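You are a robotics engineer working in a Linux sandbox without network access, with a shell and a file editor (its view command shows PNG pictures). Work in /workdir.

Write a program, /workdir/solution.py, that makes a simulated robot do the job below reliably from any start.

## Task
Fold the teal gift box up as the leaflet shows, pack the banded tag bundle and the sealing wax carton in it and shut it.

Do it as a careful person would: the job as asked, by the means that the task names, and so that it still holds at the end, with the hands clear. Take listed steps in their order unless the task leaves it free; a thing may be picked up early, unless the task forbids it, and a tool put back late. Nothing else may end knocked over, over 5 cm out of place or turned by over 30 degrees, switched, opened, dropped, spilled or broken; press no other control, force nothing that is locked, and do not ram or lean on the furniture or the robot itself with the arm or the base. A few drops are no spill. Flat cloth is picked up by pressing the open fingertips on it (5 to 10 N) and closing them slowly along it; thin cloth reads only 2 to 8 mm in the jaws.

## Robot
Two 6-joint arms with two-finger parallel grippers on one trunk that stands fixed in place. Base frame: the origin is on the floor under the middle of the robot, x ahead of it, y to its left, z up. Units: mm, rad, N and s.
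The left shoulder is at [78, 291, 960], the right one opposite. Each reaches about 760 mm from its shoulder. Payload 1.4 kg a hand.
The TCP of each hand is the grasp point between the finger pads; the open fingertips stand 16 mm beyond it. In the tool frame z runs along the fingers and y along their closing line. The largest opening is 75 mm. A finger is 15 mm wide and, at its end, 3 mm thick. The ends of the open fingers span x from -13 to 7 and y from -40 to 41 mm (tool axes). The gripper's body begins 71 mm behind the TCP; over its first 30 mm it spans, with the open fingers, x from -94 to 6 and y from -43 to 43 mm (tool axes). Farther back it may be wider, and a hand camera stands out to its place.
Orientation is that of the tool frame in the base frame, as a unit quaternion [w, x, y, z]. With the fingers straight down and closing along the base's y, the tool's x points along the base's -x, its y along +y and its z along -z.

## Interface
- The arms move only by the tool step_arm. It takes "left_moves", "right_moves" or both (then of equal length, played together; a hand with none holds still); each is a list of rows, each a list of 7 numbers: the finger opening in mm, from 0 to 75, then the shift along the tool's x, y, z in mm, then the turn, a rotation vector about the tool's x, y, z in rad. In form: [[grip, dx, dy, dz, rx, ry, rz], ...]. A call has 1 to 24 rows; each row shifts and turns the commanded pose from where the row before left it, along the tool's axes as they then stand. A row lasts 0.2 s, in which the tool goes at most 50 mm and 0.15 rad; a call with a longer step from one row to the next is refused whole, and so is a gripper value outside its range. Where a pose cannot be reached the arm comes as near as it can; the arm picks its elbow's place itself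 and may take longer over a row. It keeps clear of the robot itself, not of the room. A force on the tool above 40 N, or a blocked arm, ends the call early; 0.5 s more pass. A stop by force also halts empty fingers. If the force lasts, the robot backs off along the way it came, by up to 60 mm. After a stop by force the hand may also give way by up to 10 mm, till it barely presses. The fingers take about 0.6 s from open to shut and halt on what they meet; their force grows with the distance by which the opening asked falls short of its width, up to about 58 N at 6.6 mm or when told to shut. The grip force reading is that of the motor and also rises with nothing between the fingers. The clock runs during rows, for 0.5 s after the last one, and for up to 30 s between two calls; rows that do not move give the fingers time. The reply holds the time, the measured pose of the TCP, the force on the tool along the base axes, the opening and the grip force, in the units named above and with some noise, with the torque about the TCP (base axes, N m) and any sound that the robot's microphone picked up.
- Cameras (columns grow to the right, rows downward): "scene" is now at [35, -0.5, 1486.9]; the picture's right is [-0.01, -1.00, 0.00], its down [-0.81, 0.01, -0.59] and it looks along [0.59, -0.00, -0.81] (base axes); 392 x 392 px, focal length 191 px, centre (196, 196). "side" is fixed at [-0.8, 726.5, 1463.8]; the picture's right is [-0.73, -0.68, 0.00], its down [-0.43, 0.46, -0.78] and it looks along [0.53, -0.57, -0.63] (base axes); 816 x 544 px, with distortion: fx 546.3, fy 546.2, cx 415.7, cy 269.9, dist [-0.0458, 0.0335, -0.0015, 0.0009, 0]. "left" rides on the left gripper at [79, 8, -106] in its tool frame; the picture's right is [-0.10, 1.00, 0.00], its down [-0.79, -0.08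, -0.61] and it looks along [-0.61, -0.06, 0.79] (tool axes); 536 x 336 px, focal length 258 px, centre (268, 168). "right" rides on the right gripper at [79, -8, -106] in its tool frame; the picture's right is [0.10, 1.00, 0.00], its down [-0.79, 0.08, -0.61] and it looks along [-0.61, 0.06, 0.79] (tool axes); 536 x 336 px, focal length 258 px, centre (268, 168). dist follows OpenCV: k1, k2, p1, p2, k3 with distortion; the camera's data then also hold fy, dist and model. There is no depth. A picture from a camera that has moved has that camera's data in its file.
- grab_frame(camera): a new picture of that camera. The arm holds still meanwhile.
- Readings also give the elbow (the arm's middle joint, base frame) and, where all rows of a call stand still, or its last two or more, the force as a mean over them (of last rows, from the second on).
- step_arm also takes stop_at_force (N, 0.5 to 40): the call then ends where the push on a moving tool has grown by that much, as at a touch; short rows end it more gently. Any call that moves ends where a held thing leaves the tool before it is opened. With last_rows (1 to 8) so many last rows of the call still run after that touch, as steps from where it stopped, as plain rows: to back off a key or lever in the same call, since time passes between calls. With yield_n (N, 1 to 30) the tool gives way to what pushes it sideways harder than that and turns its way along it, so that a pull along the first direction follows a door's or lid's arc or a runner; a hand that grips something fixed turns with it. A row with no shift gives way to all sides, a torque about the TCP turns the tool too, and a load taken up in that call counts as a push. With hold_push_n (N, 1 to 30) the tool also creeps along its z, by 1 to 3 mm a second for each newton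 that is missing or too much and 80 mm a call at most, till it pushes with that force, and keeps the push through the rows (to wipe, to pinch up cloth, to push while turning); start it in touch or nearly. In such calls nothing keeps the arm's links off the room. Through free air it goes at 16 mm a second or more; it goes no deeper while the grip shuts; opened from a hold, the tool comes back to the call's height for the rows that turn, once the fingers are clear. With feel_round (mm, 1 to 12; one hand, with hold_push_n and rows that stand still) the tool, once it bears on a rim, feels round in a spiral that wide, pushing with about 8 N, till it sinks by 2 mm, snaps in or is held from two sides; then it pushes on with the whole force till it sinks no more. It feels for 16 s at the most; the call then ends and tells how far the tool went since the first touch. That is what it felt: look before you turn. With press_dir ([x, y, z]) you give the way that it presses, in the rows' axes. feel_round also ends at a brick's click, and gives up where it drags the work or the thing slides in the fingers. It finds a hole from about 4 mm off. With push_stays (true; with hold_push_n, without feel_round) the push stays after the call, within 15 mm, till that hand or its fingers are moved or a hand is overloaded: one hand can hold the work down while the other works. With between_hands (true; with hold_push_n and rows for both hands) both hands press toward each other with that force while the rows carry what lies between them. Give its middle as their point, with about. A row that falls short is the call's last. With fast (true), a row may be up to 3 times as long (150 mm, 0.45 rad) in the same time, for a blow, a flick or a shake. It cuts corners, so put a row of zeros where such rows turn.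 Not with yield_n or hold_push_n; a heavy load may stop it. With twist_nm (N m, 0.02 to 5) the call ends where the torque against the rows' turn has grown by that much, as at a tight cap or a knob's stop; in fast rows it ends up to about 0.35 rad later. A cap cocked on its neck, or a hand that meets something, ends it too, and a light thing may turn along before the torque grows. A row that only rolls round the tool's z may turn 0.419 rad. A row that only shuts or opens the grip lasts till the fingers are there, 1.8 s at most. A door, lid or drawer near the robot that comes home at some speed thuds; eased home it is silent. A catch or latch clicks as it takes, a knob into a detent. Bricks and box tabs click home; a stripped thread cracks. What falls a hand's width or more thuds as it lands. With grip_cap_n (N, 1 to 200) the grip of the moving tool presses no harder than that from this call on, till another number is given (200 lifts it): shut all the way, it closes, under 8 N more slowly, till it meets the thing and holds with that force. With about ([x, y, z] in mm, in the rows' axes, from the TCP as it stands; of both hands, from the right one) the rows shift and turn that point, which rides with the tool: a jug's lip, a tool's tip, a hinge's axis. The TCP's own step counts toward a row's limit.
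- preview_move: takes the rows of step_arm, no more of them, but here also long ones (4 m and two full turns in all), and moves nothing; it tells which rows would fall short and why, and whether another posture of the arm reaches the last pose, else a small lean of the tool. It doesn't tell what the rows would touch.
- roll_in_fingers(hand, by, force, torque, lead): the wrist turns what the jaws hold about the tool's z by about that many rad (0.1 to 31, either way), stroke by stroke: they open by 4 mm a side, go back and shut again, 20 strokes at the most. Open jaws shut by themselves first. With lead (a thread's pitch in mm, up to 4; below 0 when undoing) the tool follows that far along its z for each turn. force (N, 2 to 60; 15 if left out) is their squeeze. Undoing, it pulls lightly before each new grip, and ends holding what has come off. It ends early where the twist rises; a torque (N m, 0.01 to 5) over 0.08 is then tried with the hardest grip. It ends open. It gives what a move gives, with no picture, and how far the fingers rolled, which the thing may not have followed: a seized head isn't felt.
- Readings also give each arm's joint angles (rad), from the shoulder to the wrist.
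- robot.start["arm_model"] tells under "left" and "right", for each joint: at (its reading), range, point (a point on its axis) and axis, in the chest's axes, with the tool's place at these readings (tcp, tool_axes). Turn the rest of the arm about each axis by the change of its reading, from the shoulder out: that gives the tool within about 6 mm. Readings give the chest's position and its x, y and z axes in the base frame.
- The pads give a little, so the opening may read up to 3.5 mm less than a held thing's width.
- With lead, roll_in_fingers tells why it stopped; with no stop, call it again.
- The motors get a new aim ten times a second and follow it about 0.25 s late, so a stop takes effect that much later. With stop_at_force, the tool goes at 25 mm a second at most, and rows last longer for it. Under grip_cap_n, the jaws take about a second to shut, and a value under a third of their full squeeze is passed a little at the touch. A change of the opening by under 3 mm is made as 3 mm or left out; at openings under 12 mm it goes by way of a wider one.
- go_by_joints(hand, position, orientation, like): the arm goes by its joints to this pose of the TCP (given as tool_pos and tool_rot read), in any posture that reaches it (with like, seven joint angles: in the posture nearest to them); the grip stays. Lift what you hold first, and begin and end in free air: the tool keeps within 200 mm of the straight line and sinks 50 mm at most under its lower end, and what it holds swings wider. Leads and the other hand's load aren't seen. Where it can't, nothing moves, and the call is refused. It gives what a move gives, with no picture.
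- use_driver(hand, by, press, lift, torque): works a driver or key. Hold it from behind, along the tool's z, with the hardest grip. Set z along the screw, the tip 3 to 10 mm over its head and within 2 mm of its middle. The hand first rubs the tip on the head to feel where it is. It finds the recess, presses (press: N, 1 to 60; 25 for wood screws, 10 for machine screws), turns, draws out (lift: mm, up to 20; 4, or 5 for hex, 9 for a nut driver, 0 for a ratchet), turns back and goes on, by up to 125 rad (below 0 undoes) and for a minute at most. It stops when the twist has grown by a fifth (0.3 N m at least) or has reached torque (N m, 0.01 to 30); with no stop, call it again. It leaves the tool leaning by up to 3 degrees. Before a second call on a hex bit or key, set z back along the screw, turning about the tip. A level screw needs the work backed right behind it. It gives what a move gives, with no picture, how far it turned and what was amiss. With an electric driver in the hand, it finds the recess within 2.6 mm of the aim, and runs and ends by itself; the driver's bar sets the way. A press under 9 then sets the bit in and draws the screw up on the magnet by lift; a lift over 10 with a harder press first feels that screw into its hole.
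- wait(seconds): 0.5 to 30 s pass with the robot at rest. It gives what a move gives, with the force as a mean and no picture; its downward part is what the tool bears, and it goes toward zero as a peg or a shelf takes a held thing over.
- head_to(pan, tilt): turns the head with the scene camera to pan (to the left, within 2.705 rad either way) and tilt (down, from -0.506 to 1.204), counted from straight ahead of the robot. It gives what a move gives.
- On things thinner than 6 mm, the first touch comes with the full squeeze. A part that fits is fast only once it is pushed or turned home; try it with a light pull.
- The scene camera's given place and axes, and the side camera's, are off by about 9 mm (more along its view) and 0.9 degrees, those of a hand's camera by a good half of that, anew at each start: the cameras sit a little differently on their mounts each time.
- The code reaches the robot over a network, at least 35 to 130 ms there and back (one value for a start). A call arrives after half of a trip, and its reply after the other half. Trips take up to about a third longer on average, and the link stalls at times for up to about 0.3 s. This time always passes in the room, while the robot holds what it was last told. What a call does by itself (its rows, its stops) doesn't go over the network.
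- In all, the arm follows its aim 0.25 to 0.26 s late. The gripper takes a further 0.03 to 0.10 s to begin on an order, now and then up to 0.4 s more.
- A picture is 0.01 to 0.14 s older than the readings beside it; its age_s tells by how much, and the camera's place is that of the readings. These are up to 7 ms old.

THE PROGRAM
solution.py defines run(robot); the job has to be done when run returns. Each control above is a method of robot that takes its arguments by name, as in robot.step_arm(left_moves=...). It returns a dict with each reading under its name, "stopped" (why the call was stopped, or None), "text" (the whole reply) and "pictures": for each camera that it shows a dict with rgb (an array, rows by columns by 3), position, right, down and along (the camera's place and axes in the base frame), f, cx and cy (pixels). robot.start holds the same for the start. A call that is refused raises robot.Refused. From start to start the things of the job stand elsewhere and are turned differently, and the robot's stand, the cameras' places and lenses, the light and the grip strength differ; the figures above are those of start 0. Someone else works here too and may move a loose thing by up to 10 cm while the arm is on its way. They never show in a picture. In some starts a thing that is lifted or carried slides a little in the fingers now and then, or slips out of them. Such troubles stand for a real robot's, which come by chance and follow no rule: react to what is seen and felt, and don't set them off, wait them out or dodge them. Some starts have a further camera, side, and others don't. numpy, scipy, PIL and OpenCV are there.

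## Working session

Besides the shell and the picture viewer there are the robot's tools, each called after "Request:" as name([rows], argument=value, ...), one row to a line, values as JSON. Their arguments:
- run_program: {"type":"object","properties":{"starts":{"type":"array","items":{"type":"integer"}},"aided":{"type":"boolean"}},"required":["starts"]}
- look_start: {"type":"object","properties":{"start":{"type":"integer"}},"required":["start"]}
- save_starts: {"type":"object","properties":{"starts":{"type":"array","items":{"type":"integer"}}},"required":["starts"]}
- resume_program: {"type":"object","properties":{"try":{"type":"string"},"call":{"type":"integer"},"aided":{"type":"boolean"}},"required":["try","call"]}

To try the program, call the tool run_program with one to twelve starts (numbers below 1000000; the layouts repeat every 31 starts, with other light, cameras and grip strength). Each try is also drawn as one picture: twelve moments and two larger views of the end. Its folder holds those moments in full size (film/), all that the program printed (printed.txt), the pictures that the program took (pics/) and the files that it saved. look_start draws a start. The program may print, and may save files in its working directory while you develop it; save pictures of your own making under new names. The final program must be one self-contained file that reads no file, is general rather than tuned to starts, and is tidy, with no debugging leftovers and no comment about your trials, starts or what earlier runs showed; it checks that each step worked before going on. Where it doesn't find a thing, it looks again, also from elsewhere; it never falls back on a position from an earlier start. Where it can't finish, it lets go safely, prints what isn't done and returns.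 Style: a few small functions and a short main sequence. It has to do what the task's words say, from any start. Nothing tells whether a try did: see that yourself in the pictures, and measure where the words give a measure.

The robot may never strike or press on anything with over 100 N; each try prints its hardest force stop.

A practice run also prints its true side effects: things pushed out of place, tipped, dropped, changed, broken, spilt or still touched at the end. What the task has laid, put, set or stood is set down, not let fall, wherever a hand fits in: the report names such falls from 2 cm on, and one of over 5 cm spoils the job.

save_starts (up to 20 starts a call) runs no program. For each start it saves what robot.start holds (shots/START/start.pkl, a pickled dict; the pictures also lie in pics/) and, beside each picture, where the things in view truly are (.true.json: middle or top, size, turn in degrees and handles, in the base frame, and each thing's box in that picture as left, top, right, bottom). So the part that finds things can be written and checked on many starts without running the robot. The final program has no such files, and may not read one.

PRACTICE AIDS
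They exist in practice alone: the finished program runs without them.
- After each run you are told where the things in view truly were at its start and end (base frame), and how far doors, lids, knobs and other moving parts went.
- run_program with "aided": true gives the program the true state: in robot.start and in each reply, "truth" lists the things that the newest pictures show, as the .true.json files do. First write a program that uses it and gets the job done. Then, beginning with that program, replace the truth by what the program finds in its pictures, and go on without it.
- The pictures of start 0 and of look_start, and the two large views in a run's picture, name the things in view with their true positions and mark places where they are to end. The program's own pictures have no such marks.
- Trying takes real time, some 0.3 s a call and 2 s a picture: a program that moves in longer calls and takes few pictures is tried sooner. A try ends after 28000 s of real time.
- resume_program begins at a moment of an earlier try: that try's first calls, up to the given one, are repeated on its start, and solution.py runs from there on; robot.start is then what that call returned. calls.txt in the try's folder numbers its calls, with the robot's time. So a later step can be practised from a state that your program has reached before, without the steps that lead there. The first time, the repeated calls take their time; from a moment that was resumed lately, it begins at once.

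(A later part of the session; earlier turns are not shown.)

```bash
cd /workdir; cat src/j_shut.py src/k_main.py
```

```text
# ---------------------------------------------------------------- the lid

def lid_frames(rig, back, lid, **others):
    return panel_frames({**rig.belief.angles(), 'back': back, 'lid': lid, **others})


def slope(rig):
    """How far the lid is from lying flat on the box."""
    return 180 - rig.belief.angles()['back'] - rig.belief.angles()['lid']


def lift_move(rig):
    """The jaws take the flap and swing the lid up, and with it the back wall, whose crease is the softer; a side wall is held down."""
    def build(pitch, flip):
        at, angles = across((0, 0), 90, 0, pitch, flip), rig.belief.angles()

        def on_flap(back, width, radius=14, grip=None):
            lid = angles['lid'] + max(back - angles['back'], 0) / 6
            _, v, z = apply(lid_frames(rig, back, lid)['flap'], (0, 300.6 + radius, 0))
            return at(v, z, min(back + lid + angles['flap'] - 90, 25), width, pace=30, grip=grip)
        rest, swing = angles['back'], [on_flap(back, 3, grip=0) for back in (12, 26, 40, 56) if back > angles['back'] + 5]
        return dict(above=[on_flap(rest, 36, 75)], down=[on_flap(rest, 36)], grip=still(on_flap(rest, 3, grip=0), 5), swing=swing + still(swing[-1], 11),
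                    free=[on_flap(40, 3, grip=0), on_flap(20, 3, grip=0), on_flap(20, 40), on_flap(20, 40), on_flap(20, 40, 75)])
    return Move(rig, LEFT, build, ('flap', 'lid'), {'swing': {'back': 56, 'lid': 9}, 'free': {'back': 20}},
                pinch_move(rig, RIGHT, 12, ((20, 0, -20, 40), .0002)), pitch=PITCHES, flip=FLIPS)


def lift_lid(rig):
    """Creases the back wall, so that the lid stands far enough off the table for a finger to get under it."""
    for _ in range(4):
        if 180 - slope(rig) > 8:
            return
        make_room(rig, [lift_move(rig)], lambda: lid_moves(rig), 0)
        move = lift_move(rig)
        move.begin()
        move.do('above', 'down', grip_cap_n=200)
        move.do('grip', grip_cap_n=25)
        if rig.arms[LEFT].width < 8.5:
            move.do('swing', 'free', brace=.01) or move.let_go()
        else:
            rig.go({LEFT: move.aims['down'] * 2 + move.aims['above']})
        move.holder.let_go()
        rig.belief.expect('back', 17, 8)
        rig.belief.loosen(('lid', 'flap'), 4)
        sight(rig, LEFT, 5, 2.5)
    raise Trouble("the back wall's crease does not stay folded")


def sweep_move(rig):
    """A finger slips under the lid and pushes it up till the back wall stands. Then the jaws open:
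    the upper finger folds the lid over till the lower one meets the back wall."""
    def build(pitch, flip):
        at, (back, lid) = across((0, 86.6), -90, 0, pitch, flip), (rig.belief.angles()[name] for name in ('back', 'lid'))

        def under(back, lid, reach, force):
            aim, _ = touching(lid_frames(rig, back, lid), 'lid', (0, 137.6 + reach), at(0, 0, 48, 0).axes, drop=np.clip((65 - back - lid) * .6, 0, 22))
            return aim.but(push=force * vec(0, -sin(back + lid), cos(back + lid)), pace=20)
        if back + lid < 70:
            first = under(max(back, 8), lid, 140, 0)
            stages = dict(above=[first.eased(0, 40, 25)], near=[first.eased(0, 25, 0), first], swing=[
                under(rise, lid + rise / 11, reach, force) for rise, reach, force in ((28, 135, 0), (48, 110, .5), (68, 75, 1.5), (90, 46, 3)) if rise > back + 5])
            stages['swing'] += stroke(at, (2, 97, 48, 0, 3, 0), *[(-44, 42, 50, 72, 3, 1)] * 3)
        else:
            x = -51 * cos(back) - 50 * cos(back + lid) - 62
            stages = dict(above=[at(x - 30, 80, 50, 72, -1)], near=[at(x, 42, 50, 72, -1)], swing=stroke(at, (x, 42, 50, 72, 0, 0), (x / 2, 42, 50, 72, 2, 1)))
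        force = 11 if lid < 20 else 4
        fold = stroke(at, (-40, 42, 50, 72, 3, 1), (-30, 44, 50, 72, force, force / 2), (-1.4, 44, 50, 72, .7 * force + 2, 4),
                      (-1.4, 43, 44, 64, 6, 4), (-1.4, 42, 35, 54, 4, 4))
        return dict(stages, fold=fold + still(fold[-1], 12), hold=[at(-1.4, 42, 35, 54, -1, (.5, -3.5))],
                    down=stroke(at, (-1.4, 42, 35, 54, 0, 3.5), (-1.4, 42, 24, 48, 0, 6)), home=[at(-1.4, 42, 16, 46, -1, (.5, -7.5))],
                    free=[at(-6, 46, 20, 50, -1), at(-30, 60, 35, 60, -1), at(-110, 60, 45, 60, -1), at(-130, 90, 45, 60, -1)])
    folds = {'swing': {'back': 90, 'lid': 10}, **{stage: {'back': 90, 'lid': lid} for stage, lid in (('fold', 66), ('hold', 66), ('down', 80), ('home', 90), ('free', 90))}}
    return Move(rig, LEFT, build, ('back', 'lid', 'flap'), folds, backstop(rig), pitch=(range(-45, 46, 15), .002), flip=FLIPS)


def backstop(rig):
    """Two open fingertips stand against the front wall."""
    def build(flip, lean, toward):
        aim, _ = touching(panel_frames(rig.belief.angles()), 'front', (0, -126), hand_axes(180 * flip, lean, 90 + toward), 66)
        return dict(above=[aim.eased(0, -16, 50)], down=[aim.eased(0, -14, 0)], hold=[aim.shifted(0, -1, 0).but(pace=8)],
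                    free=[aim.eased(0, -22, 4), aim.eased(0, -50, 70)])
    return Move(rig, RIGHT, build, FRONT, flip=FLIPS, lean=((45, 52), 0), toward=((0, -15, 15, -30, 30), .003))


def tuck_move(rig, start=None):
    """A shut finger bends the flap in till it lies flat on the finger, upright, and leads it down behind the front wall.
    Then it presses the lid home."""
    def build(flip, pitch):
        at, rest, high = across((0, 0), 90, 0, pitch, flip), rig.belief.angles()['flap'], start or np.clip(slope(rig), 17, 40)

        def on_flap(rise, flap, force, tilt=14):
            aim, back = touching(lid_frames(rig, 89, 91 - rise, flap=flap), 'flap', (0, 332), at(0, 0, tilt, 0).axes)
            hinge = vec(0, 86.6, 52.4) - aim.place
            return aim.but(push=hinge / norm(hinge) * force, pace=8), back
        first, back = on_flap(high, rest, 0, 30)
        bend = [on_flap(high, rest + t * (90 + high - rest), 7 * t, 30 - 16 * t)[0] for t in (.25, .5, .75, 1)]
        down = [on_flap(rise, 90 + rise, 8.5)[0] for rise in np.linspace(high, 12, 4)]
        home = Aim((0, -55, 55), first.axes, 0, push=(0, 0, -9), pace=8)
        return dict(above=[on_flap(high, rest, 0, 42)[0].eased(0, -45, 15)], bend=[first.eased(*10 * back), first, *bend, *still(down[0], 3)],
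                    down=down[1:] + still(down[-1], 2), over=[down[-1].eased(0, 0, 1), down[-1].eased(0, -12, 6), down[-1].eased(0, -16, 45)],
                    home=[home.eased(0, 0, 40), *landing(home), *still(home, 12)], free=[home.eased(), home.eased(0, -60, 75)])
    folds = {stage: {'back': 89, 'lid': lid} for stage, lid in (('above', 66), ('bend', 66), ('down', 80), ('over', 85), ('home', 90), ('free', 90))}
    return Move(rig, RIGHT, build, ('lid', 'flap'), folds, flip=FLIPS, pitch=(range(-40, 41, 10), .002))


def lid_moves(rig):
    return [sweep_move(rig), tuck_move(rig, 24)]


def lower_lid(rig, sweep):
    """Swings the lid over till it stands a little open under the left finger; tells whether it got there."""
    sweep.begin()
    done = all(sweep.do(*stages, brace=.7, grip_cap_n=200) and sweep.lag(stages[-1]) < 18 for stages in (('above', 'near', 'swing'), ('fold', 'hold')))
    if not done:
        sweep.let_go()
    sweep.holder.let_go()
    rig.belief.expect('back', *(89, 3) if done else (45, 15))
    rig.belief.expect('lid', *(66, 9) if done else (20, 20))
    return done


def tuck_in(rig, sweep):
    tuck = tuck_move(rig)
    tuck.choose()
    tuck.come()
    for _ in range(5):
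        tuck.rebuild()
        tuck.do('above')
        rig.belief.unsettle(4, 2)
        if not (rig.look(RIGHT) or rig.look('scene')) or 19 < slope(rig) < 32:
            break
        change = np.clip(.5 * (slope(rig) - 25), -8, 8)
        for stage in ('hold', 'down', 'home'):
            sweep.aims[stage] = [aim.shifted(0, 0, -change) for aim in sweep.aims[stage]]
        sweep.do('hold', 'hold', 'hold')
        rig.belief.expect('lid', rig.belief.angles()['lid'] + change, 7)
    tuck.rebuild()
    tuck.holder, sweep.landed = sweep, rig.off_aim(LEFT, sweep.aims['hold'][-1])
    tuck.do('above', 'bend', brace=.6)
    tuck.do('down', brace=.6, meanwhile='down')
    tuck.do('over', 'home', brace=.6, meanwhile='home')
    tuck.let_go()
    sweep.let_go()


def shut(rig):
    for _ in range(5):
        lift_lid(rig)
        make_room(rig, lid_moves(rig), enough=.02)
        sweep = sweep_move(rig)
        if lower_lid(rig, sweep):
            tuck_in(rig, sweep)
            rig.take(rig.robot.wait(seconds=2))
            expect_all(rig, {'near wing': 92, 'far wing': 92, 'flap': 90}, 4)
            rig.belief.expect('back', 85, 7)
            rig.belief.expect('lid', 78, 15)
        search(rig, rig.belief.place.copy(), (42, 42, 12))
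        if slope(rig) < 8:
            return
        rig.belief.expect('flap', 68, 8)
        rig.look('scene')
    raise Trouble('the lid does not stay shut')


# ---------------------------------------------------------------- the job

# Where each hand hovers to learn its own errors from the flat blank: u, v, height, roll.
VIEWS = {RIGHT: [(-40, -130, 110, 0), (30, -120, 70, 55), (-80, -90, 65, -55)],
         LEFT: [(-20, 60, 110, 0), (0, 210, 80, -50), (0, -60, 70, 50), (50, 20, 65, -65)]}


def survey(rig):
    rig.table = Table(rig, search(rig, (450, 170, 5), (190, 210, 54)))
    for hand, views in VIEWS.items():
        for view in views:
            view_move(rig, hand, *view).begin()
        rig.park(hand)
    picture = rig.picture('scene')
    rig.table = Table(rig, picture if rig.look('scene', picture) else search(rig, rig.belief.place.copy(), (112, 112, 36)))


def front_moves(rig):
    return [*roll_moves(rig), fold_move(rig, 'top')]


def fold_sides(rig):
    """The inner wall's crease is eased first, while the blank still lies flat."""
    fold(rig, 'inner', lambda: [fold_move(rig, name) for name in SIDES.values()])
    first, second = sorted(SIDES.values(), key=lambda name: -fold_move(rig, name).fitness(rig.belief.place[None])[0])
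    fold(rig, first, lambda: [fold_move(rig, second)])
    fold(rig, second, lambda: front_moves(rig))
    fold(rig, first)


def fold_front(rig):
    ears = [name for name in CREASES if name.endswith(' ear')]
    make_room(rig, [ear_move(rig, name) for name in ears], lambda: front_moves(rig), .03)
    fold_ears(rig, ears, lambda: front_moves(rig))
    fold(rig, 'top', lambda: roll_moves(rig))
    fold_ears(rig, [name for name in ears if 'front' in name], lambda: roll_moves(rig))
    lock_front(rig)


def fold_lid(rig):
    names = ['flap', 'far wing', 'near wing', 'far wing']
    for i, name in enumerate(names):
        fold(rig, name, lambda: [fold_move(rig, later) for later in names[i + 1:3]])


def pack_box(rig):
    pack(rig, lambda: lid_moves(rig))


def shut_box(rig):
    fold_lid(rig)
    fold_ears(rig, ['far back ear', 'near back ear'])
    make_room(rig, [lift_move(rig), *lid_moves(rig)], enough=.05)
    shut(rig)


def withdraw(rig):
    """Eases off, opens the jaws and takes both hands away."""
    for hand in HANDS:
        T = rig.tool(hand)
        here = Aim(apply(T, FINGERTIPS), T[:3, :3], min(rig.arms[hand].width + 15, 75))
        rig.go({hand: [here, here]}, pose(), grip_cap_n=200)
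        rig.rise(hand, 110)
    rig.park(*HANDS)


STEPS = [('find the blank', survey), ('fold up the sides', fold_sides), ('fold in the ears and lock the front wall', fold_front),
         ("fold up the lid's wings and flap", fold_lid), ('pack the tag bundle and the wax carton', pack_box), ('shut the box', shut_box)]


def run(robot):
    rig = Rig(robot)
    for done, (_, step) in enumerate(STEPS):
        try:
            step(rig)
        except Exception as trouble:
            print(f'Stopped: {trouble}. Not done:', '; '.join(name for name, _ in STEPS[done:]) + '.')
            break
    else:
        print('The box is folded, packed and shut.')
    with suppress(Exception):
        withdraw(rig)
```

```bash
cd /workdir; cat src/h_front.py
```

```text
# ---------------------------------------------------------------- the front wall

FRONT = ('front', 'top', 'inner')
LOCKED = {'near': 90, 'far': 90, 'near front ear': 90, 'far front ear': 90, 'front': 90, 'top': 84, 'inner': 96}

# Strokes of two open, leaning fingers, 0.6 s a line: the lower fingertip's place (inward from the front crease, and up),
# the hand's tilt, its opening, and its push inward and down.
RAISE = [(-80, 8.5, 54, 75, 0, 0), (-52, 8, 54, 75, .5, 0), (-37, 13, 54, 75, 2, -2), (-24, 21, 52, 75, 3, -2.5), (-11, 26, 50, 75, 4, -2),
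         (1, 28, 48, 75, 5, -1)]
# The roll, in legs. The wall is let out a little while the hand bears down, so that the ears sink and don't slip away.
ROLL = [[(-17, 21.5, 46, 75, .5, 0), (-5.5, 24.5, 50, 73, 5.1, -2.7), (4, 25, 49, 75, 6.3, -2.5)],
        [(4, 28, 50, 67, 5, -1.7), (-1.5, 27, 42, 57, 2.7, 1.9)],
        [(-12.5, 25, 35, 52, .3, 4.7), (-17, 22.5, 33, 48.5, 2.7, 6.2)],
        [(-15.5, 23.5, 30, 45.5, 4.8, 6.1), (-9.5, 22.5, 13, 41.5, 5.1, 3.9)],
        [(-3, 25.5, 1, 33, 5.8, 3.5), (2, 21, 4.5, 27, 4.7, 2.7), (-1.4, 12, 10, 0, 3.6, 3.9)],
        [(-1.4, 19, 10, 0, 2.2, 5.5), (-1.4, 24, 1, 0, 1.7, 7.5), (-1.4, 17, -6, 0, .2, 7.5)]]
# Presses on the wall's top: the hand's swing, which decides where the finger comes down, and the force.
CLICKS = [(89, 26), (94, 30), (84, 30), (89, 33), (99, 30), (79, 30)]
STANDING = {'front': 90, 'top': 45, 'inner': 45}


def hoist_move(rig):
    """The jaws take the standing inner wall and hoist the front wall a little by it, while the base is held down."""
    def build(less, **option):
        at, rest = across((0, 0), 90, **option), bent(rig, 'top')

        def on_wall(front, width, force=0, radius=14, grip=None):
            lean = max(90 - rest - front, less - 10)
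            half = (90 - lean - front) / 2
            _, v, z = apply(panel_frames({'front': front, 'top': half, 'inner': half})['inner'], (0, -144.3 - radius, 0))
            return at(v, z, lean, width, push=(force * sin(front), force * cos(front)), pace=14, grip=grip)
        start, swing = rig.belief.angles()['front'], [on_wall(front, 3, 4.3, grip=0) for front in (18, 55 - .7 * less)]
        return dict(above=[on_wall(start, 40, radius=70)], down=[on_wall(start, 40).but(pace=30)], grip=still(on_wall(start, 3, grip=0), 5),
                    swing=swing + still(swing[-1], 10), free=[on_wall(20, 3, grip=0), *still(on_wall(20, 56), 2), on_wall(20, 56, radius=70).but(pace=30)])
    folds = {stage: {'front': front, 'top': 25, 'inner': 25} for stage, front in (('swing', 46), ('free', 20))}
    return Move(rig, RIGHT, build, FRONT, folds, press_move(rig, LEFT, [(0, -30), (0, -10), (0, 10)], 17),
                along=((0, -25, 25), .0005), pitch=(range(-40, 41, 10), .002), flip=FLIPS, less=((0, 10, 18), .002))


def way_out(at):
    """Aims that draw the lower finger out from under a front wall as it springs back."""
    return [at(-14, 24, 48, 75, -1, pace=20), at(-45, 26, 48, 75, -1), at(-76, 34, 52, 75, -1), at(-86, 64, 52, 75, -1)]


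def raise_move(rig):
    """The lower of two leaning fingers pushes the front wall up against the ears, while the base is held down."""
    def build(**option):
        at = across((0, -86.6), 90, **option)
        swing = stroke(at, *RAISE)
        return dict(above=way_out(at)[-1:], near=[at(-90, 40, 54, 75, -1), at(*RAISE[0][:4], -1, pace=15)],
                    swing=swing + still(swing[-1], 2), stay=still(swing[-1], 10), out=way_out(at))
    return Move(rig, RIGHT, build, FRONT, dict.fromkeys(('swing', 'stay'), STANDING), press_move(rig, LEFT, [(0, 20), (0, 42), (-40, 42), (40, 42)], 21),
                along=((0, -12, 12, -30, 30), .001), pitch=(range(-40, 41, 10), .002), flip=FLIPS)


def upright_move(rig, side, force=0):
    return pinch_move(rig, LEFT, force, ((0, 20, 40), 0), (0,), [side])


def click_aims(u, v, swing, force):
    """The inner finger keeps the foot of the rolled wall out while the jaws open and the hand swings round it;
    then the other finger presses on the top of the wall."""
    def at(swing, width, grip=None):
        return Aim((u - 5, v, 26), hand_axes(90, -6, 90, -36) @ rot((0, 0, -np.radians(swing))), width, (7, width / 2, TIP), (0, -8, 0), 20, grip)
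    swung, outer = at(swing, 68), (0, -34, TIP)
    touch = swung.but(point=outer, place=(*apply(swung.tool(), outer)[:2], 55), pace=8)
    return dict(lean=still(at(0, 9, 0), 2), open=[at(0, width) for width in (15, 25, 40, 55, 68, 68)] + [at(45, 68)],
                press=[swung, swung, touch, *still(touch.but(push=(0, -8, -force)), 4)], up=[touch, swung],
                free=[swung.eased(0, 12, 4), swung.eased(0, 12, 58)])


def roll_move(rig):
    """The lower of two leaning fingers stands the front wall up, and the upper one turns the inner wall down over the ears,
    while the far side is held upright."""
    def build(along, pitch):
        at, ready = across((0, -86.6), 90, along, pitch, 0), (-38, 23.5, 47, 75, 0, 0)
        legs = {k: stroke(at, before[-1], *leg) for k, (before, leg) in enumerate(zip([[ready], *ROLL], ROLL))}
        return {'above': way_out(at)[-1:], 'near': [at(-78, 26, 50, 75, -1), at(*ready[:4], -1, pace=20)], **legs, 'out': way_out(at),
                **click_aims(-along, -79, *CLICKS[0])}
    folds = {**dict.fromkeys(('above', 'near', 'out'), {**STANDING, 'front': 45}), 0: {**LOCKED, **STANDING},
             **dict.fromkeys((1, 2, 3, 4, 5, 'lean', 'open', 'press', 'up', 'free'), LOCKED)}
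    return Move(rig, RIGHT, build, ('base', *FRONT), folds, upright_move(rig, 1, 20), along=((0, -12, 12), .001), pitch=(range(-40, 21, 10), .001))


def roll_moves(rig):
    return [roll_move(rig), upright_move(rig, -1)]


def hoist_front(rig):
    """Creases the front wall so far that a finger gets under it."""
    move = hoist_move(rig)
    make_room(rig, [move], lambda: [raise_move(rig), *roll_moves(rig)], .02)
    move.begin()
    move.do('above', 'down', grip_cap_n=200)
    move.do('grip', grip_cap_n=25)
    move.do('swing', brace=.7)
    move.let_go()
    move.holder.let_go()
    rig.belief.expect('front', 22, 8)
    expect_bent(rig, 'top', bent(rig, 'top') - 4, 8)
    sight(rig, RIGHT, 5, 2.5)


def see_front_open(rig, move, sides):
    """Takes both hands off a front wall that springs back."""
    move.do('out', grip_cap_n=200) or move.do('out')
    move.holder.let_go()
    expect_all(rig, {'near front ear': 80, 'far front ear': 80, **sides}, 5)
    rig.belief.expect('front', 47, 8)
    expect_bent(rig, 'top', 88, 9)
    sight(rig, RIGHT, 6, 3)


def raise_front(rig):
    """Stands the front wall up, so that its crease keeps it half up."""
    move = raise_move(rig)
    make_room(rig, [move], lambda: roll_moves(rig), .02)
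    move.begin()
    if move.do('above', 'near', 'swing', brace=.7, grip_cap_n=200):
        lag = np.clip(-rig.off_aim(RIGHT, move.aims['swing'][-1]), (0, -5, -8), (0, 12, 4))
        move.aims['stay'] = [aim.shifted(*lag) for aim in move.aims['stay']]
        move.do('stay', brace=.7)
    see_front_open(rig, move, {'near': 75, 'far': 75})


def set_upright(rig):
    """The near side stays nearer to upright after a pinch, as its crease has some friction."""
    move = upright_move(rig, -1)
    move.begin()
    move.take_hold() and move.let_go()
    rig.belief.expect('near', 81, 3)


def roll_over(rig, move):
    """Turns the inner wall down, steering the soft arm by where its lower fingertip has got to; tells whether the jaws have shut on both walls."""
    arm, trim, last = rig.arms[RIGHT], np.zeros(3), len(ROLL) - 1
    move.begin()
    move.do('above', 'near', grip_cap_n=32)
    planned = dict(move.aims)
    for leg in (*range(last), last, last, last):
        end = planned[leg][-1]
        move.aims[leg] = [aim.shifted(*trim) for aim in planned[leg]]
        move.do(leg, brace=.7, grip_cap_n=32 if leg < last else 200)
        off = rig.off_aim(RIGHT, end.but(point=(0, -arm.width / 2, TIP))) * (0, 1, 1)
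        trim -= .62 * np.clip(off, -15, 15) * (leg < last)
        if end.place[2] + off[2] > 47 or leg == 4 and arm.width > 31 or leg == last and not 11.5 < arm.width < 22:
            break
    if 6 < arm.width < 14:
        return True
    move.aims['out'].insert(0, move.aims[leg][-1].eased().but(grip=min(arm.width + 20, 75)))
    see_front_open(rig, move, {'far': 82, 'near': 77})
    return False


def click_home(rig, move):
    """Presses on the top of the rolled wall till its tabs click into the base; tells whether they did."""
    u, v, _ = apply(inv(rig.belief.box()) @ rig.tool(RIGHT), (0, rig.arms[RIGHT].width / 2, TIP))
    move.aims.update(click_aims(u, v, *CLICKS[0]))
    move.do('lean', grip_cap_n=8)
    move.do('open', grip_cap_n=200)
    for swing, force in CLICKS:
        if rig.heard.count('click') < 2:
            move.aims.update(click_aims(u, v, swing, force))
            move.do('press', 'up')
    move.let_go()
    move.holder.let_go()
    if 'click' in rig.heard:
        return True
    expect_all(rig, dict.fromkeys(('near', 'far', 'near front ear', 'far front ear'), 81), 4)
    rig.belief.expect('front', 50, 15)
    expect_bent(rig, 'top', 95, 15)
    sight(rig, RIGHT, 6, 3)
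    return False


def lock_front(rig):
    rig.heard = ''
    for attempt in range(12):
        if rig.belief.angles()['front'] < 17 - attempt:
            hoist_front(rig)
        elif rig.belief.angles()['front'] < 37:
            raise_front(rig)
        else:
            make_room(rig, roll_moves(rig), enough=.04 - .01 * attempt)
            set_upright(rig)
            move = roll_move(rig)
            if roll_over(rig, move) and click_home(rig, move):
                expect_all(rig, LOCKED, 1)
                rig.belief.fixed = tuple(LOCKED)
                rig.belief.loosen(('near back ear', 'far back ear'), 9)
                return sight(rig, RIGHT, 6, 3)
    raise Trouble('the inner wall does not lock')
```

```bash
cd /workdir; cat src/i_pack.py; cat src/e_find.py
```

```text
# ---------------------------------------------------------------- packing

BOARD, THICK = 6, 16


class Item:
    """A thing to pack, known by the white paper on its top. `paper` is that paper's length and width; a band runs down the sides."""

    def __init__(self, name, width, paper, banded):
        self.name, self.width, self.paper, self.banded = name, width, vec(*paper), banded
        self.place = None

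    def pattern(self, rim, floor, side):
        """Points just inside the paper's outline, and just outside each of its edges. `side` tells which flank is in view."""
        inner, outers = [], []
        for axis, sign in product((0, 1), (-1, 1)):
            z = floor + (0 if self.banded and (axis, sign) == (1, side) else THICK)
            for points, beyond in ((inner, -rim), (outers, rim)):
                edge = np.outer(np.linspace(-.8, .8, 7), self.paper / 2)
                edge[:, axis] = sign * (self.paper[axis] / 2 + beyond)
                points.append(raised(edge, z))
        return np.vstack(inner + [raised([(0, 0)] * 4, floor + THICK)]), outers

    def locate(self, rig, picture, middle, reach, floor=BOARD):
        """The best place near `middle` in a picture, with its contrast."""
        r, _, b = cv2.split(cv2.GaussianBlur(picture['rgb'].astype(np.float32), (0, 0), .6))
        pale = np.where(np.isnan(picture['teal']), .75, np.where(picture['teal'] > .08, .55, np.clip(b / (r + 3), .5, 1)))
        eye = rig.belief.camera(picture)[:3, 3]
        for rim, steps in ((6, (4, 4, 10)), (5 if picture['name'] == 'scene' else 2.5, (1, 1, 2))):
            towards = apply(inv(flat_pose(*middle)), eye)
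            side = np.sign(towards[1]) * (rim < 5 and abs(towards[1]) > 24)
            contrast, middle = best_place(rig, picture, pale, *self.pattern(rim, floor, side), *around(middle, reach, steps))
            reach = (7, 7, 12)
        return contrast, middle


def find_items(rig, items, packed):
    """Looks for the items in a scene picture, trying the palest spots but those in the box where something is packed."""
    for pan, tilt in ((None, None), (-.3, .9), (0, 1.)):
        rig.park(*HANDS)
        if pan is not None:
            rig.take(rig.robot.head_to(pan=pan, tilt=tilt))
        picture = rig.picture('scene')
        if spot_items(rig, picture, items, packed):
            return
    raise Trouble(' or '.join(f'the {item.name}' for item in items) + ' cannot be found')


def spot_items(rig, picture, items, packed):
    cells = np.stack(np.meshgrid(np.arange(220, 880, 4), np.arange(-480, 250, 4), TABLE + BOARD + THICK), -1)[:, :, 0]
    r, _, b = (seen_at(rig, picture, image, cells, 0) for image in cv2.split(picture['rgb'].astype(np.float32)))
    pale = np.where(seen_at(rig, picture, picture['teal'], cells) < .08, np.clip(b / (r + 3), .5, 1), .6)
    blobs = gaussian_filter(pale, 3) - gaussian_filter(pale, 8)
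    peaks = (blobs == maximum_filter(blobs, 9)) & (blobs > .015) & (rig.table.inside(cells) > 0)
    for spot in packed:
        peaks &= norm((cells - apply(rig.belief.box(), spot))[..., :2], axis=-1) > 40
    spots = cells[peaks][np.argsort(-blobs[peaks])[:10]]
    for item in items:
        found = [item.locate(rig, picture, (x, y, 0), (28 if item.paper[0] > 50 else 12,) * 2 + (90,)) for x, y, _ in spots]
        contrast, item.place = max(found, key=lambda one: one[0], default=(0, None))
        if contrast < .08:
            return False
        spots = spots[norm(spots[:, :2] - item.place[:2], axis=1) > 50]
    return True


SLOTS = [(37, 4, 90), (-37, 4, 90), (0, 38, 0), (0, -30, 0)]     # pairs of places side by side in the box


def grasp(item, flip, skew, tilt, pitch, width):
    """The aim that takes an item across its width, in the frame of the floor under its middle."""
    height = 2 + 7.5 * abs(sin(pitch)) + width / 2 * abs(sin(tilt))
    return Aim((0, 0, height), hand_axes(90 + 180 * flip + skew, tilt, 90 + skew, pitch), width)


def pick_aims(rig, item, **hold):
    aim = grasp(item, width=75 if hold['skew'] else item.width + 24, **hold).seen_from(inv(rig.belief.box()) @ flat_pose(*item.place, TABLE + BOARD))
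    shut = aim.but(opening=item.width, grip=0)
    return dict(above=[aim.shifted(0, 0, 66)], down=[aim.shifted(0, 0, 26), *still(aim.but(pace=10), 2)], grip=still(shut, 8),
                lift=[shut.shifted(0, 0, 12).but(pace=8), shut.shifted(0, 0, 76).but(pace=25)], free=[aim, aim, aim.shifted(0, 0, 62)])


def put_aims(item, slot, turn, **hold):
    u, v, heading = SLOTS[slot]
    aim = grasp(item, width=item.width, **{**hold, 'flip': 0, 'skew': 0}).seen_from(flat_pose(u, v, heading + turn, 2 * HALF))
    held, loose = aim.but(grip=0), aim.but(opening=item.width + 13)
    return dict(above=[held.shifted(0, 0, 76)], down=[held.shifted(0, 0, 14).but(pace=18), *still(held.shifted(0, 0, -3).but(pace=5), 2)],
                free=[loose, loose, loose.shifted(0, 0, 20).but(pace=12), loose.shifted(0, 0, 75)])


def put_move(rig, item, slots, tilts=(0,), pitches=range(-40, 41, 10)):
    return Move(rig, RIGHT, lambda **option: put_aims(item, **option), ('base',), slot=(slots, 0), turn=((0, 180), 0), tilt=(tilts, 0), pitch=(pitches, 0))


def plan_transfer(rig, item, slots):
    """The moves that pick an item up and put it down with one and the same grip, and their lower score."""
    tilts, pitches = (0, -6, 6), range(-40, 41, 10)
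    pick = Move(rig, RIGHT, lambda **hold: pick_aims(rig, item, **hold), flip=FLIPS, skew=((0, -15, 15, -28, 28), .002), tilt=(tilts, .004), pitch=(pitches, .0005))
    put = put_move(rig, item, slots, tilts, pitches)
    picks, puts = (move.scores(rig.belief.place[None]).reshape(-1, len(tilts) * len(pitches)) for move in (pick, put))
    both = np.minimum(picks.max(0), puts.max(0)) + .2 * (picks.max(0) + puts.max(0))
    grip = both.argmax()
    for move, scores in ((pick, picks), (put, puts)):
        move.settle_on(scores[:, grip].argmax() * len(both) + grip)
    return pick, put, picks[:, grip].max(), puts[:, grip].max()


def draw_nearer(rig, item):
    """Hooks a fingertip behind an item that is out of reach and draws it toward the arm, its nearer end first."""
    frame, to_box = flat_pose(*item.place, TABLE + BOARD), inv(rig.belief.box())
    out = np.r_[item.place[:2] - SHOULDER[RIGHT][:2], 0]
    out /= norm(out)
    along, across = out @ frame[:3, :2]
    off = -20 * np.sign(along) * abs(across)
    edge = apply(frame, (off, 0, 9)) + out * min((47 + abs(off)) / (abs(along) + 1e-6), item.width / 2 / (abs(across) + 1e-6))
    heading = np.degrees(np.arctan2(out[1], out[0]))

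    def build(lean, roll):
        aim = Aim(edge + out * (8 + (7 + 7 * cos(roll)) * sin(lean) / cos(lean)), hand_axes(heading + 90 + roll, lean, heading), 0, pace=10)
        end = aim.shifted(*-75 * out)
        stages = dict(above=[aim.eased(*(0, 0, 60) - 40 * out)], down=[aim.eased(0, 0, 22), aim], draw=[end],
                      free=[end.eased(0, 0, 25), end.eased(0, 0, 65)])
        return {stage: [one.seen_from(to_box) for one in aims] for stage, aims in stages.items()}
    move = Move(rig, RIGHT, build, lean=(range(20, 61, 5), .0005), roll=((-90, -60, 0, 60, 90), 0))
    move.choose()
    move.come()
    move.do('above', 'down', 'draw', 'free')


def holds(rig, item):
    return -7 < rig.arms[RIGHT].width - item.width < 6


def pick_up(rig, item, pick):
    """Looks closely at the item and takes it; tells whether it is in the hand."""
    pick.come()
    pick.do('above', grip_cap_n=200)
    contrast, place = item.locate(rig, rig.picture(RIGHT), item.place, (24, 24, 30))
    if contrast < .1:
        return False
    item.place = place
    pick.rebuild()
    pick.do('above', 'down')
    pick.do('grip', grip_cap_n=11)
    if holds(rig, item) and pick.do('lift') and holds(rig, item):
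        return True
    rig.go({RIGHT: [pick.aims['grip'][0].but(pace=15)]})
    pick.let_go()
    return False


def put_down(rig, item, put):
    """Carries the item into the box and sets it down; tells whether it is seen lying there."""
    put.rebuild()
    rig.travel(RIGHT, put.aims['above'][0], 78, gently=True)
    if not holds(rig, item):
        return False
    rig.belief.unsettle(3, 1.5)
    if not rig.look(RIGHT):
        rig.belief.unsettle(40, 12)
        rig.look('scene')
    put.do('above', 'down')
    put.let_go()
    sight(rig, RIGHT)
    u, v, heading = SLOTS[put.option['slot']]
    middle = (*apply(rig.belief.box(), (u, v, 0))[:2], heading + rig.belief.place[2])
    return any(item.locate(rig, rig.picture(camera), middle, (24, 24, 30), 2 * HALF)[0] > .08 for camera in (RIGHT, 'scene'))


def pack(rig, wishes):
    items, packed = [Item('sealing wax carton', 42, (88, 35), False), Item('banded tag bundle', 48, (36, 48), True)], []
    make_room(rig, [put_move(rig, items[0], (slot,), pitches=(-20, 0, 20)) for slot in (0, 1)], wishes, .03)
    for _ in range(10):
        find_items(rig, items, packed)
        item = min(items, key=lambda one: norm(one.place[:2] - SHOULDER[RIGHT][:2]))
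        spot = apply(inv(rig.belief.box()), (*item.place[:2], TABLE))
        if abs(spot).max() > 68:
            slots = [max(range(len(SLOTS)), key=lambda slot: norm(SLOTS[slot][:2] - packed[0][:2]))] if packed else range(len(SLOTS))
            pick, put, picking, putting = plan_transfer(rig, item, slots)
            if picking < -.04:
                draw_nearer(rig, item)
                continue
            if putting < 0 and make_room(rig, [put_move(rig, item, slots, (put.option['tilt'],), (put.option['pitch'],))], wishes):
                continue
            if not (pick_up(rig, item, pick) and put_down(rig, item, put)):
                continue
            spot = vec(*SLOTS[put.option['slot']][:2], 0)
        items.remove(item)
        packed.append(spot)
        if not items:
            return
    raise Trouble(' and '.join(f'the {item.name}' for item in items) + ' could not be put in')


# ---------------------------------------------------------------- finding things

def seen_at(rig, picture, image, points, outside=np.nan):
    """The values of an image at the pixels that show these points of the base frame."""
    pixels = project(picture, apply(inv(rig.belief.camera(picture)), points))
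    return map_coordinates(image, [pixels[..., 1], pixels[..., 0]], order=1, cval=outside)


def best_place(rig, picture, image, inner, outers, *ranges):
    """The (x, y, yaw) at which an image is higher at the inner points than at any group of outer ones, with that contrast."""
    shifts, best = raised(list(product(*ranges[:2])), TABLE), (-np.inf, None)
    for yaw in ranges[2]:
        inside, *outside = (seen_at(rig, picture, image, shifts[:, None] + apply(flat_pose(0, 0, yaw, 0), points), 0).mean(1)
                            for points in (inner, *outers))
        scores = inside - (np.mean(outside, 0) + np.max(outside, 0)) / 2
        if scores.max() > best[0]:
            best = (scores.max(), vec(*shifts[scores.argmax(), :2], yaw))
    return best


def around(middle, reach, steps):
    return [m + np.arange(-(r // step), r // step + 1) * step for m, r, step in zip(middle, reach, steps)]


def find_box(rig, picture, middle, reach):
    """Searches a scene picture for the box, folded as it is believed to be."""
    frames = panel_frames(rig.belief.angles())
    inner = np.vstack([apply(frames[name], raised(.85 * rim[::8, :2] + .15 * rim[:, :2].mean(0))) for name, rim in RIMS.items()])
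    T = inv(rig.belief.camera(picture)) @ flat_pose(*middle)
    ring = raised([(u, v) for u in range(-190, 191, 18) for v in range(-240, 391, 18)])
    met = [np.isfinite(first_hit({name: T @ F for name, F in frames.items()}, apply(T, ring + (*step, 0))).min(0))
           for step in ((0, 0), (28, 0), (-28, 0), (0, 28), (0, -28))]
    teal = np.where(np.isnan(picture['teal']), .4, picture['teal'] > .14)
    contrast, place = best_place(rig, picture, teal, inner, [ring[~met[0] & np.any(met[1:], 0)]], *around(middle, reach, (14, 14, 6)))
    if contrast > .35:
        rig.belief.assume(Belief.PLACE, place, (14, 14, 4))
    return contrast > .35 and rig.look('scene', picture)


def search(rig, middle, reach):
    """Takes both arms out of the way and finds the box with the scene camera; gives the picture."""
    rig.park(*HANDS)
    for pan, tilt in ((None, None), (.3, 1.), (-.1, .85)):
        if pan is not None:
            rig.take(rig.robot.head_to(pan=pan, tilt=tilt))
        picture = rig.picture('scene')
        if find_box(rig, picture, middle, reach):
            return picture
    raise Trouble('the box cannot be found')


def sight(rig, hand, shift=3, turn=1.5):
    """Looks at the box, which may have moved a little. Tells whether that hand saw it; if not, it was found from afar."""
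    for more in (1, 5):
        rig.belief.unsettle(shift * more, turn * more)
        if rig.look(hand):
            return True
    search(rig, rig.belief.place.copy(), (112, 112, 36))
    return False


class Table:
    """Where the table's near edge runs and where its top is free, from a scene picture of the flat blank."""
    CELL, CORNER, SHAPE = 5, vec(100, -600), (160, 280)

    def __init__(self, rig, picture):
        cells = raised(self.CORNER + self.CELL * np.indices(self.SHAPE).reshape(2, -1).T, TABLE)
        r, g, b, teal = (seen_at(rig, picture, image, cells).reshape(self.SHAPE)
                         for image in (*cv2.split(picture['rgb'].astype(np.float32)), picture['teal']))
        blank = np.zeros(self.SHAPE, np.uint8)
        for _, _, _, outline in PANELS.values():
            cv2.fillConvexPoly(blank, np.round(self.index(apply(rig.belief.box(), raised(outline)))[:, ::-1]).astype(np.int32), 1)
        away, yellow = distance_transform_edt(blank == 0) * self.CELL, (2 * g - r - b) / (r + g + 20)
        usual = np.nanpercentile(yellow[(away > 15) & (away < 60) & (teal < 0)], 70)
        self.bare = (teal < .05) & ((yellow > .55 * usual) | (np.minimum(r, g) > 246))
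        self.edge = self.near_edge(binary_opening(self.bare, np.ones((4, 4))), away > 15)
        taken = ~self.bare & (away > 15) & np.isfinite(teal) & (self.inside(cells).reshape(self.SHAPE) > 12)
        self.free = distance_transform_edt(~binary_opening(taken, np.ones((3, 3)))) * self.CELL

    def index(self, points):
        return (points[..., :2] - self.CORNER) / self.CELL

    def near_edge(self, bare, uncovered):
        """The line x = a + b y on which most columns of the map begin to be table."""
        first, columns = bare.argmax(0), np.arange(self.SHAPE[1])
        ok = bare.any(0) & uncovered[np.maximum(first - 1, 0), columns]
        x, y = (self.CORNER + self.CELL * np.c_[first, columns][ok]).T
        lines = product(np.arange(120, 500, 3), np.linspace(-.25, .25, 51))
        return max(lines, key=lambda line: (abs(x - line[0] - line[1] * y) < 6).sum())

    def inside(self, points):
        """How far points lie beyond the near edge."""
        return points[..., 0] - self.edge[0] - self.edge[1] * points[..., 1] - 8

    def room(self, points):
        """How far points lie from other things."""
        return map_coordinates(self.free, np.moveaxis(self.index(points), -1, 0), order=1, mode='nearest')
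```

```bash
cd /workdir; cat dev/devrig.py | head -220; cat dev/p2.py dev/p6.py dev/b.sh
```

```text
import os, pickle, time, traceback
def fmt(v,n=0): return '['+' '.join(f'{x:.{n}f}' for x in v)+']'
SHORT={'left side':'near','right side':'far','front wall':'front','wall top':'top','inner wall':'inner','back wall':'back','lid':'lid','lid flap':'flap',
 'left front ear':'near front ear','right front ear':'far front ear','left back ear':'near back ear','right back ear':'far back ear','left lid wing':'near wing','right lid wing':'far wing'}
ABB={n:(''.join(w[0] for w in n.split()) if ' ' in n else n) for n in CREASES}
START=int(os.getcwd().split('start')[-1].split('_')[0]) if 'start' in os.getcwd() else -1
LINES=[]
def log(*a): LINES.append(' '.join(map(str,a))); open('log.txt','a').write(LINES[-1]+'\n')
def draw(belief,c,k=1):
    im=cv2.resize(c['rgb'][...,::-1],None,fx=k,fy=k,interpolation=cv2.INTER_CUBIC); T=inv(belief.camera(c))@belief.box()
    for n,F in panel_frames(belief.angles()).items():
        Q=apply(T@F,raised(PANELS[n][3]))
        for a,b in zip(Q,np.roll(Q,1,0)):
            if min(a[2],b[2])>10: cv2.line(im,*[tuple(int(v) for v in np.clip(((project(c,x)+.5)*k-.5)*16,-1e6,1e6)) for x in(a,b)],(0,0,255),1,cv2.LINE_AA,4)
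    return im
class Spy:
    def __init__(s,robot): s.r=robot; s.n=0; s.truth={}; s.start=robot.start; s.Refused=robot.Refused; s.log=[]; s.fresh=set(); s.t=0; s.note(robot.start); s.shown={}
    def note(s,r):
        s.fresh=set()
        for t in r.get('truth') or []: n=t['name'].replace('teal gift box ',''); s.truth[SHORT.get(n,n)]=t; s.fresh.add(SHORT.get(n,n))
        s.t=r.get('time',s.t)
    def __getattr__(s,name):
        def call(**kw):
            if s.t>LIMIT: raise TimeoutError
            r=getattr(s.r,name)(**kw); s.n+=1; s.note(r)
            s.log.append((s.n,name,kw,{k:v for k,v in r.items() if k not in('pictures','text','truth')},s.angles()))
            for k,v in r.items():
                if (k in('stopped','heard') or k.startswith(('left hand','right hand'))) and v: log(f'   !{s.n} {k[:22]}: {str(v)[:80]}')
            return r
        return call
    def angles(s): return {n:t['now'] for n,t in s.truth.items() if 'now' in t}
    def place(s): t=s.truth['teal gift box']; return vec(*t['centre'][:2],t['yaw'])
    def changes(s):
        new={n:a for n,a in s.angles().items() if abs(a-s.shown.get(n,0))>1.5}; s.shown.update(new); out=[f'{ABB[n]}={a:.0f}' for n,a in new.items()]
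        for n,t in s.truth.items():
            if 'centre' in t and 'now' not in t and 'yaw' in t and n not in CREASES:
                p=vec(*t['centre'],t['yaw'])
                if n not in s.shown: s.shown[n]=p
                elif (abs(p-s.shown[n])>(3,3,30 if 'box' in n else 3,1.5)).any(): s.shown[n]=p; out.append(n.split()[-1]+fmt(p[[0,1,3]] if 'box' in n else p))
        return ' '.join(out)
def say(g,*a): log(g.robot.n,f'{g.robot.t:.0f}s',*a,g.robot.changes())
def wrap(owner,name):
    def deco(f):
        old=owner[name] if isinstance(owner,dict) else getattr(owner,name); new=lambda *a,**k: f(old,*a,**k)
        owner.__setitem__(name,new) if isinstance(owner,dict) else setattr(owner,name,new)
    return deco
def mark(g,name=''):
    d=dict(rig={k:v for k,v in vars(g).items() if k not in('robot','arms','belief','table')},n=g.robot.n,truth=g.robot.truth,arms={h:vars(a) for h,a in g.arms.items()},belief=vars(g.belief),table=g.table and vars(g.table))
    pickle.dump(d,open(f'state{g.robot.n}.pkl','wb')); say(g,'MARK',name)
def revive(robot,state):
    d=pickle.load(open(state,'rb')); g=Rig.__new__(Rig); g.__dict__.update(d['rig']); g.robot=robot; robot.n=d['n']; robot.truth={**d['truth'],**robot.truth}
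    g.arms={h:Arm(h) for h in HANDS}; g.belief=Belief(d['belief']['mounts']); g.belief.__dict__.update(d['belief']); g.table=Table.__new__(Table); g.table.__dict__.update(d['table'])
    for h in HANDS: g.arms[h].__dict__.update(d['arms'][h])
    return g
FITS=[]; SNAP=True; LIMIT=900
def snap(g,name):
    cam='side' if 'side' in g.robot.start['pictures'] else 'scene'
    p=g.robot.grab_frame(camera=cam)['pictures'][cam]
    if 'rgb' not in p or 'position' not in p: return
    c=apply(inv(camera_pose(p)),apply(g.belief.box(),(0,20,30))); x,y=project(p,c); k=p['f']/c[2]; s=420/(460*k)
    cv2.imwrite(f'd{g.robot.n:03d}_{name}.jpg',cv2.warpAffine(p['rgb'][...,::-1],np.array([[s,0,210-s*x],[0,s,170-s*y]]),(420,320),flags=cv2.INTER_CUBIC))
@wrap(Fit,'solve')
def _(old,s):
    r=old(s); FITS.append(s.agreement(r[0])); return r
@wrap(Fit,'surprises')
def _(old,s,z,*a):
    r=old(s,z,*a)
    if r: log('   SURPRISE',{ABB[k]:v for k,v in r.items()})
    return r
@wrap(Rig,'look')
def _(old,g,camera,picture=None):
    picture=picture or g.picture(camera); b=g.belief
    pickle.dump(dict(picture={k:v for k,v in picture.items() if k not in('teal','blue')},belief=vars(b),truth=g.robot.truth,fresh=g.robot.fresh),open(f'look{g.robot.n:03d}.pkl','wb'))
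    tip=lambda: apply(inv(b.box())@g.tool(camera),FINGERTIPS) if camera in HANDS else b.place.copy()
    before=tip(); ok=old(g,camera,picture); t=g.robot.angles(); a=b.angles()
    wrong=' '.join(f'{ABB[n]}:{a[n]:.0f}/{t[n]:.0f}' for n in t if abs(a[n]-t[n])>4 and n in g.robot.fresh)
    e=b.place-g.robot.place() if 'teal gift box' in g.robot.fresh else np.zeros(3)
    say(g,f'look {camera[0]} {FITS[-1][0]:.0f}/{FITS[-1][1]}{"" if ok else " BAD"} d{fmt(tip()-before)}',('E'+fmt(e))*int((abs(e)>(5,5,2)).any()),wrong and 'W '+wrong,'|')
    cv2.imwrite(f'fit{g.robot.n:03d}.jpg',draw(b,picture)); return ok
@wrap(Move,'do')
def _(old,m,*stages,**kw):
    r=old(m,*stages,**kw); g=m.rig; h=m.hand
    if SNAP and stages[-1] not in('above','free','grip','land','level','last','near','out',0,2,4,'lean','open','up') and m.build.__qualname__[:5] not in('press','pinch','fold_'): snap(g,h[0]+'_'+str(stages[-1]))
    if stages[-1] not in('above','free') or len(stages)>1:
        held=m.holder and hasattr(m.holder,'landed') and kw.get('brace')
        say(g,' ',h[0],'+'.join(map(str,stages)),f'e{fmt(g.off_aim(h,m.aims[stages[-1]][-1]))} g{g.arms[h].width:.0f}/{g.reply[h+"_gripper_force"]:.0f}',
            f'o{g.outer_share(h,m.aims["level"][0]):.2f}' if stages[-1] in('land','level') and 'level' in m.aims else f'F{norm(m.aims["last"][-1].push):.1f}' if stages[-1]=='last' else '',
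            'h'+fmt(g.off_aim(m.holder.hand,m.holder.aims['hold'][-1])-m.holder.landed) if held else '')
    return r
@wrap(Move,'settle_on')
def _(old,m,n):
    old(m,n); log('  >',m.build.__qualname__.split('.')[0],m.hand[0],*[f'{k[:2]}{v}' for k,v in m.option.items()],f's{m.scores(m.rig.belief.place[None])[0,n]:.2f} c{m.costs[n]:.2f} pair{getattr(m,"score",0):.2f}')
@wrap(globals(),'shift_box')
def _(old,g,mover,goal):
    say(g,'SHIFT',fmt(g.belief.place),'->',fmt(goal)); old(g,mover,goal)
@wrap(Item,'locate')
def _(old,s,g,picture,middle,reach,*a):
    r=old(s,g,picture,middle,reach,*a)
    if reach[2]<90:
        t=g.robot.truth.get(s.name); say(g,'locate',s.name.split()[-1],picture['name'][0],f'{r[0]:.2f}',fmt(r[1]),t and 'true'+fmt([*t['centre'],t['yaw']]))
        pickle.dump(dict(picture={k:v for k,v in picture.items() if k not in('teal','blue')},belief=vars(g.belief),truth=g.robot.truth,args=(s.name,middle,reach,*a)),open(f'item{g.robot.n:03d}.pkl','wb'))
    return r
@wrap(Rig,'play')
def _(old,g,path,**kw):
    for h in path[0]:
        m=min(joint_room(p[h][0]) for p in path)
        if m<-.005: log('   UNREACHABLE',h,round(m,2),fmt(min((p[h][0] for p in path),key=joint_room),2))
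    return old(g,path,**kw)
for _n in ('survey','fold','hoist_front','fold_ears','raise_front','set_upright','roll_over','click_home','lock_front','pack','lift_lid','lower_lid','shut'):
    @wrap(globals(),_n)
    def _(old,g,*a,_n=_n,**k):
        log('==',_n,*[x for x in a if isinstance(x,str)]); r=old(g,*a,**k); mark(g,_n); return r
STATE=None; STATES={}
def plan(): return [survey,fold_sides,fold_front,fold_lid,pack_box,shut_box]
def run(robot):
    global STATE
    STATE=STATE or (robot.start['time']>1 and STATES[START]); t=time.time(); robot=Spy(robot); g=revive(robot,STATE) if STATE else Rig(robot)
    try:
        for step in plan():
            try: step(g)
            except Trouble as e: say(g,'TROUBLE',e); print('TROUBLE',e); withdraw(g); break
        else: STATE or withdraw(g)
    except Exception: log(traceback.format_exc()); print(LINES[-1][-300:])
    finally: pickle.dump(robot.log,open('log.pkl','wb')); print('real',round(time.time()-t),'sim',round(robot.t))
LIMIT=1400
def plan(): return [survey,fold_sides,fold_front,fold_lid,pack_box,shut_box]
LIMIT=2000
STATE='/workdir/runs/061_start17/state277.pkl'
def rq(g):
    g.heard=''; move=roll_move(g); r=roll_over(g,move) and click_home(g,move); say(g,'RESULT',r,g.heard)
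def plan(): return [rq]
#!/bin/bash
cd /workdir; cat src/[a-y]_*.py dev/devrig.py "$@" > solution.py; python3 -m py_compile solution.py && echo built
```

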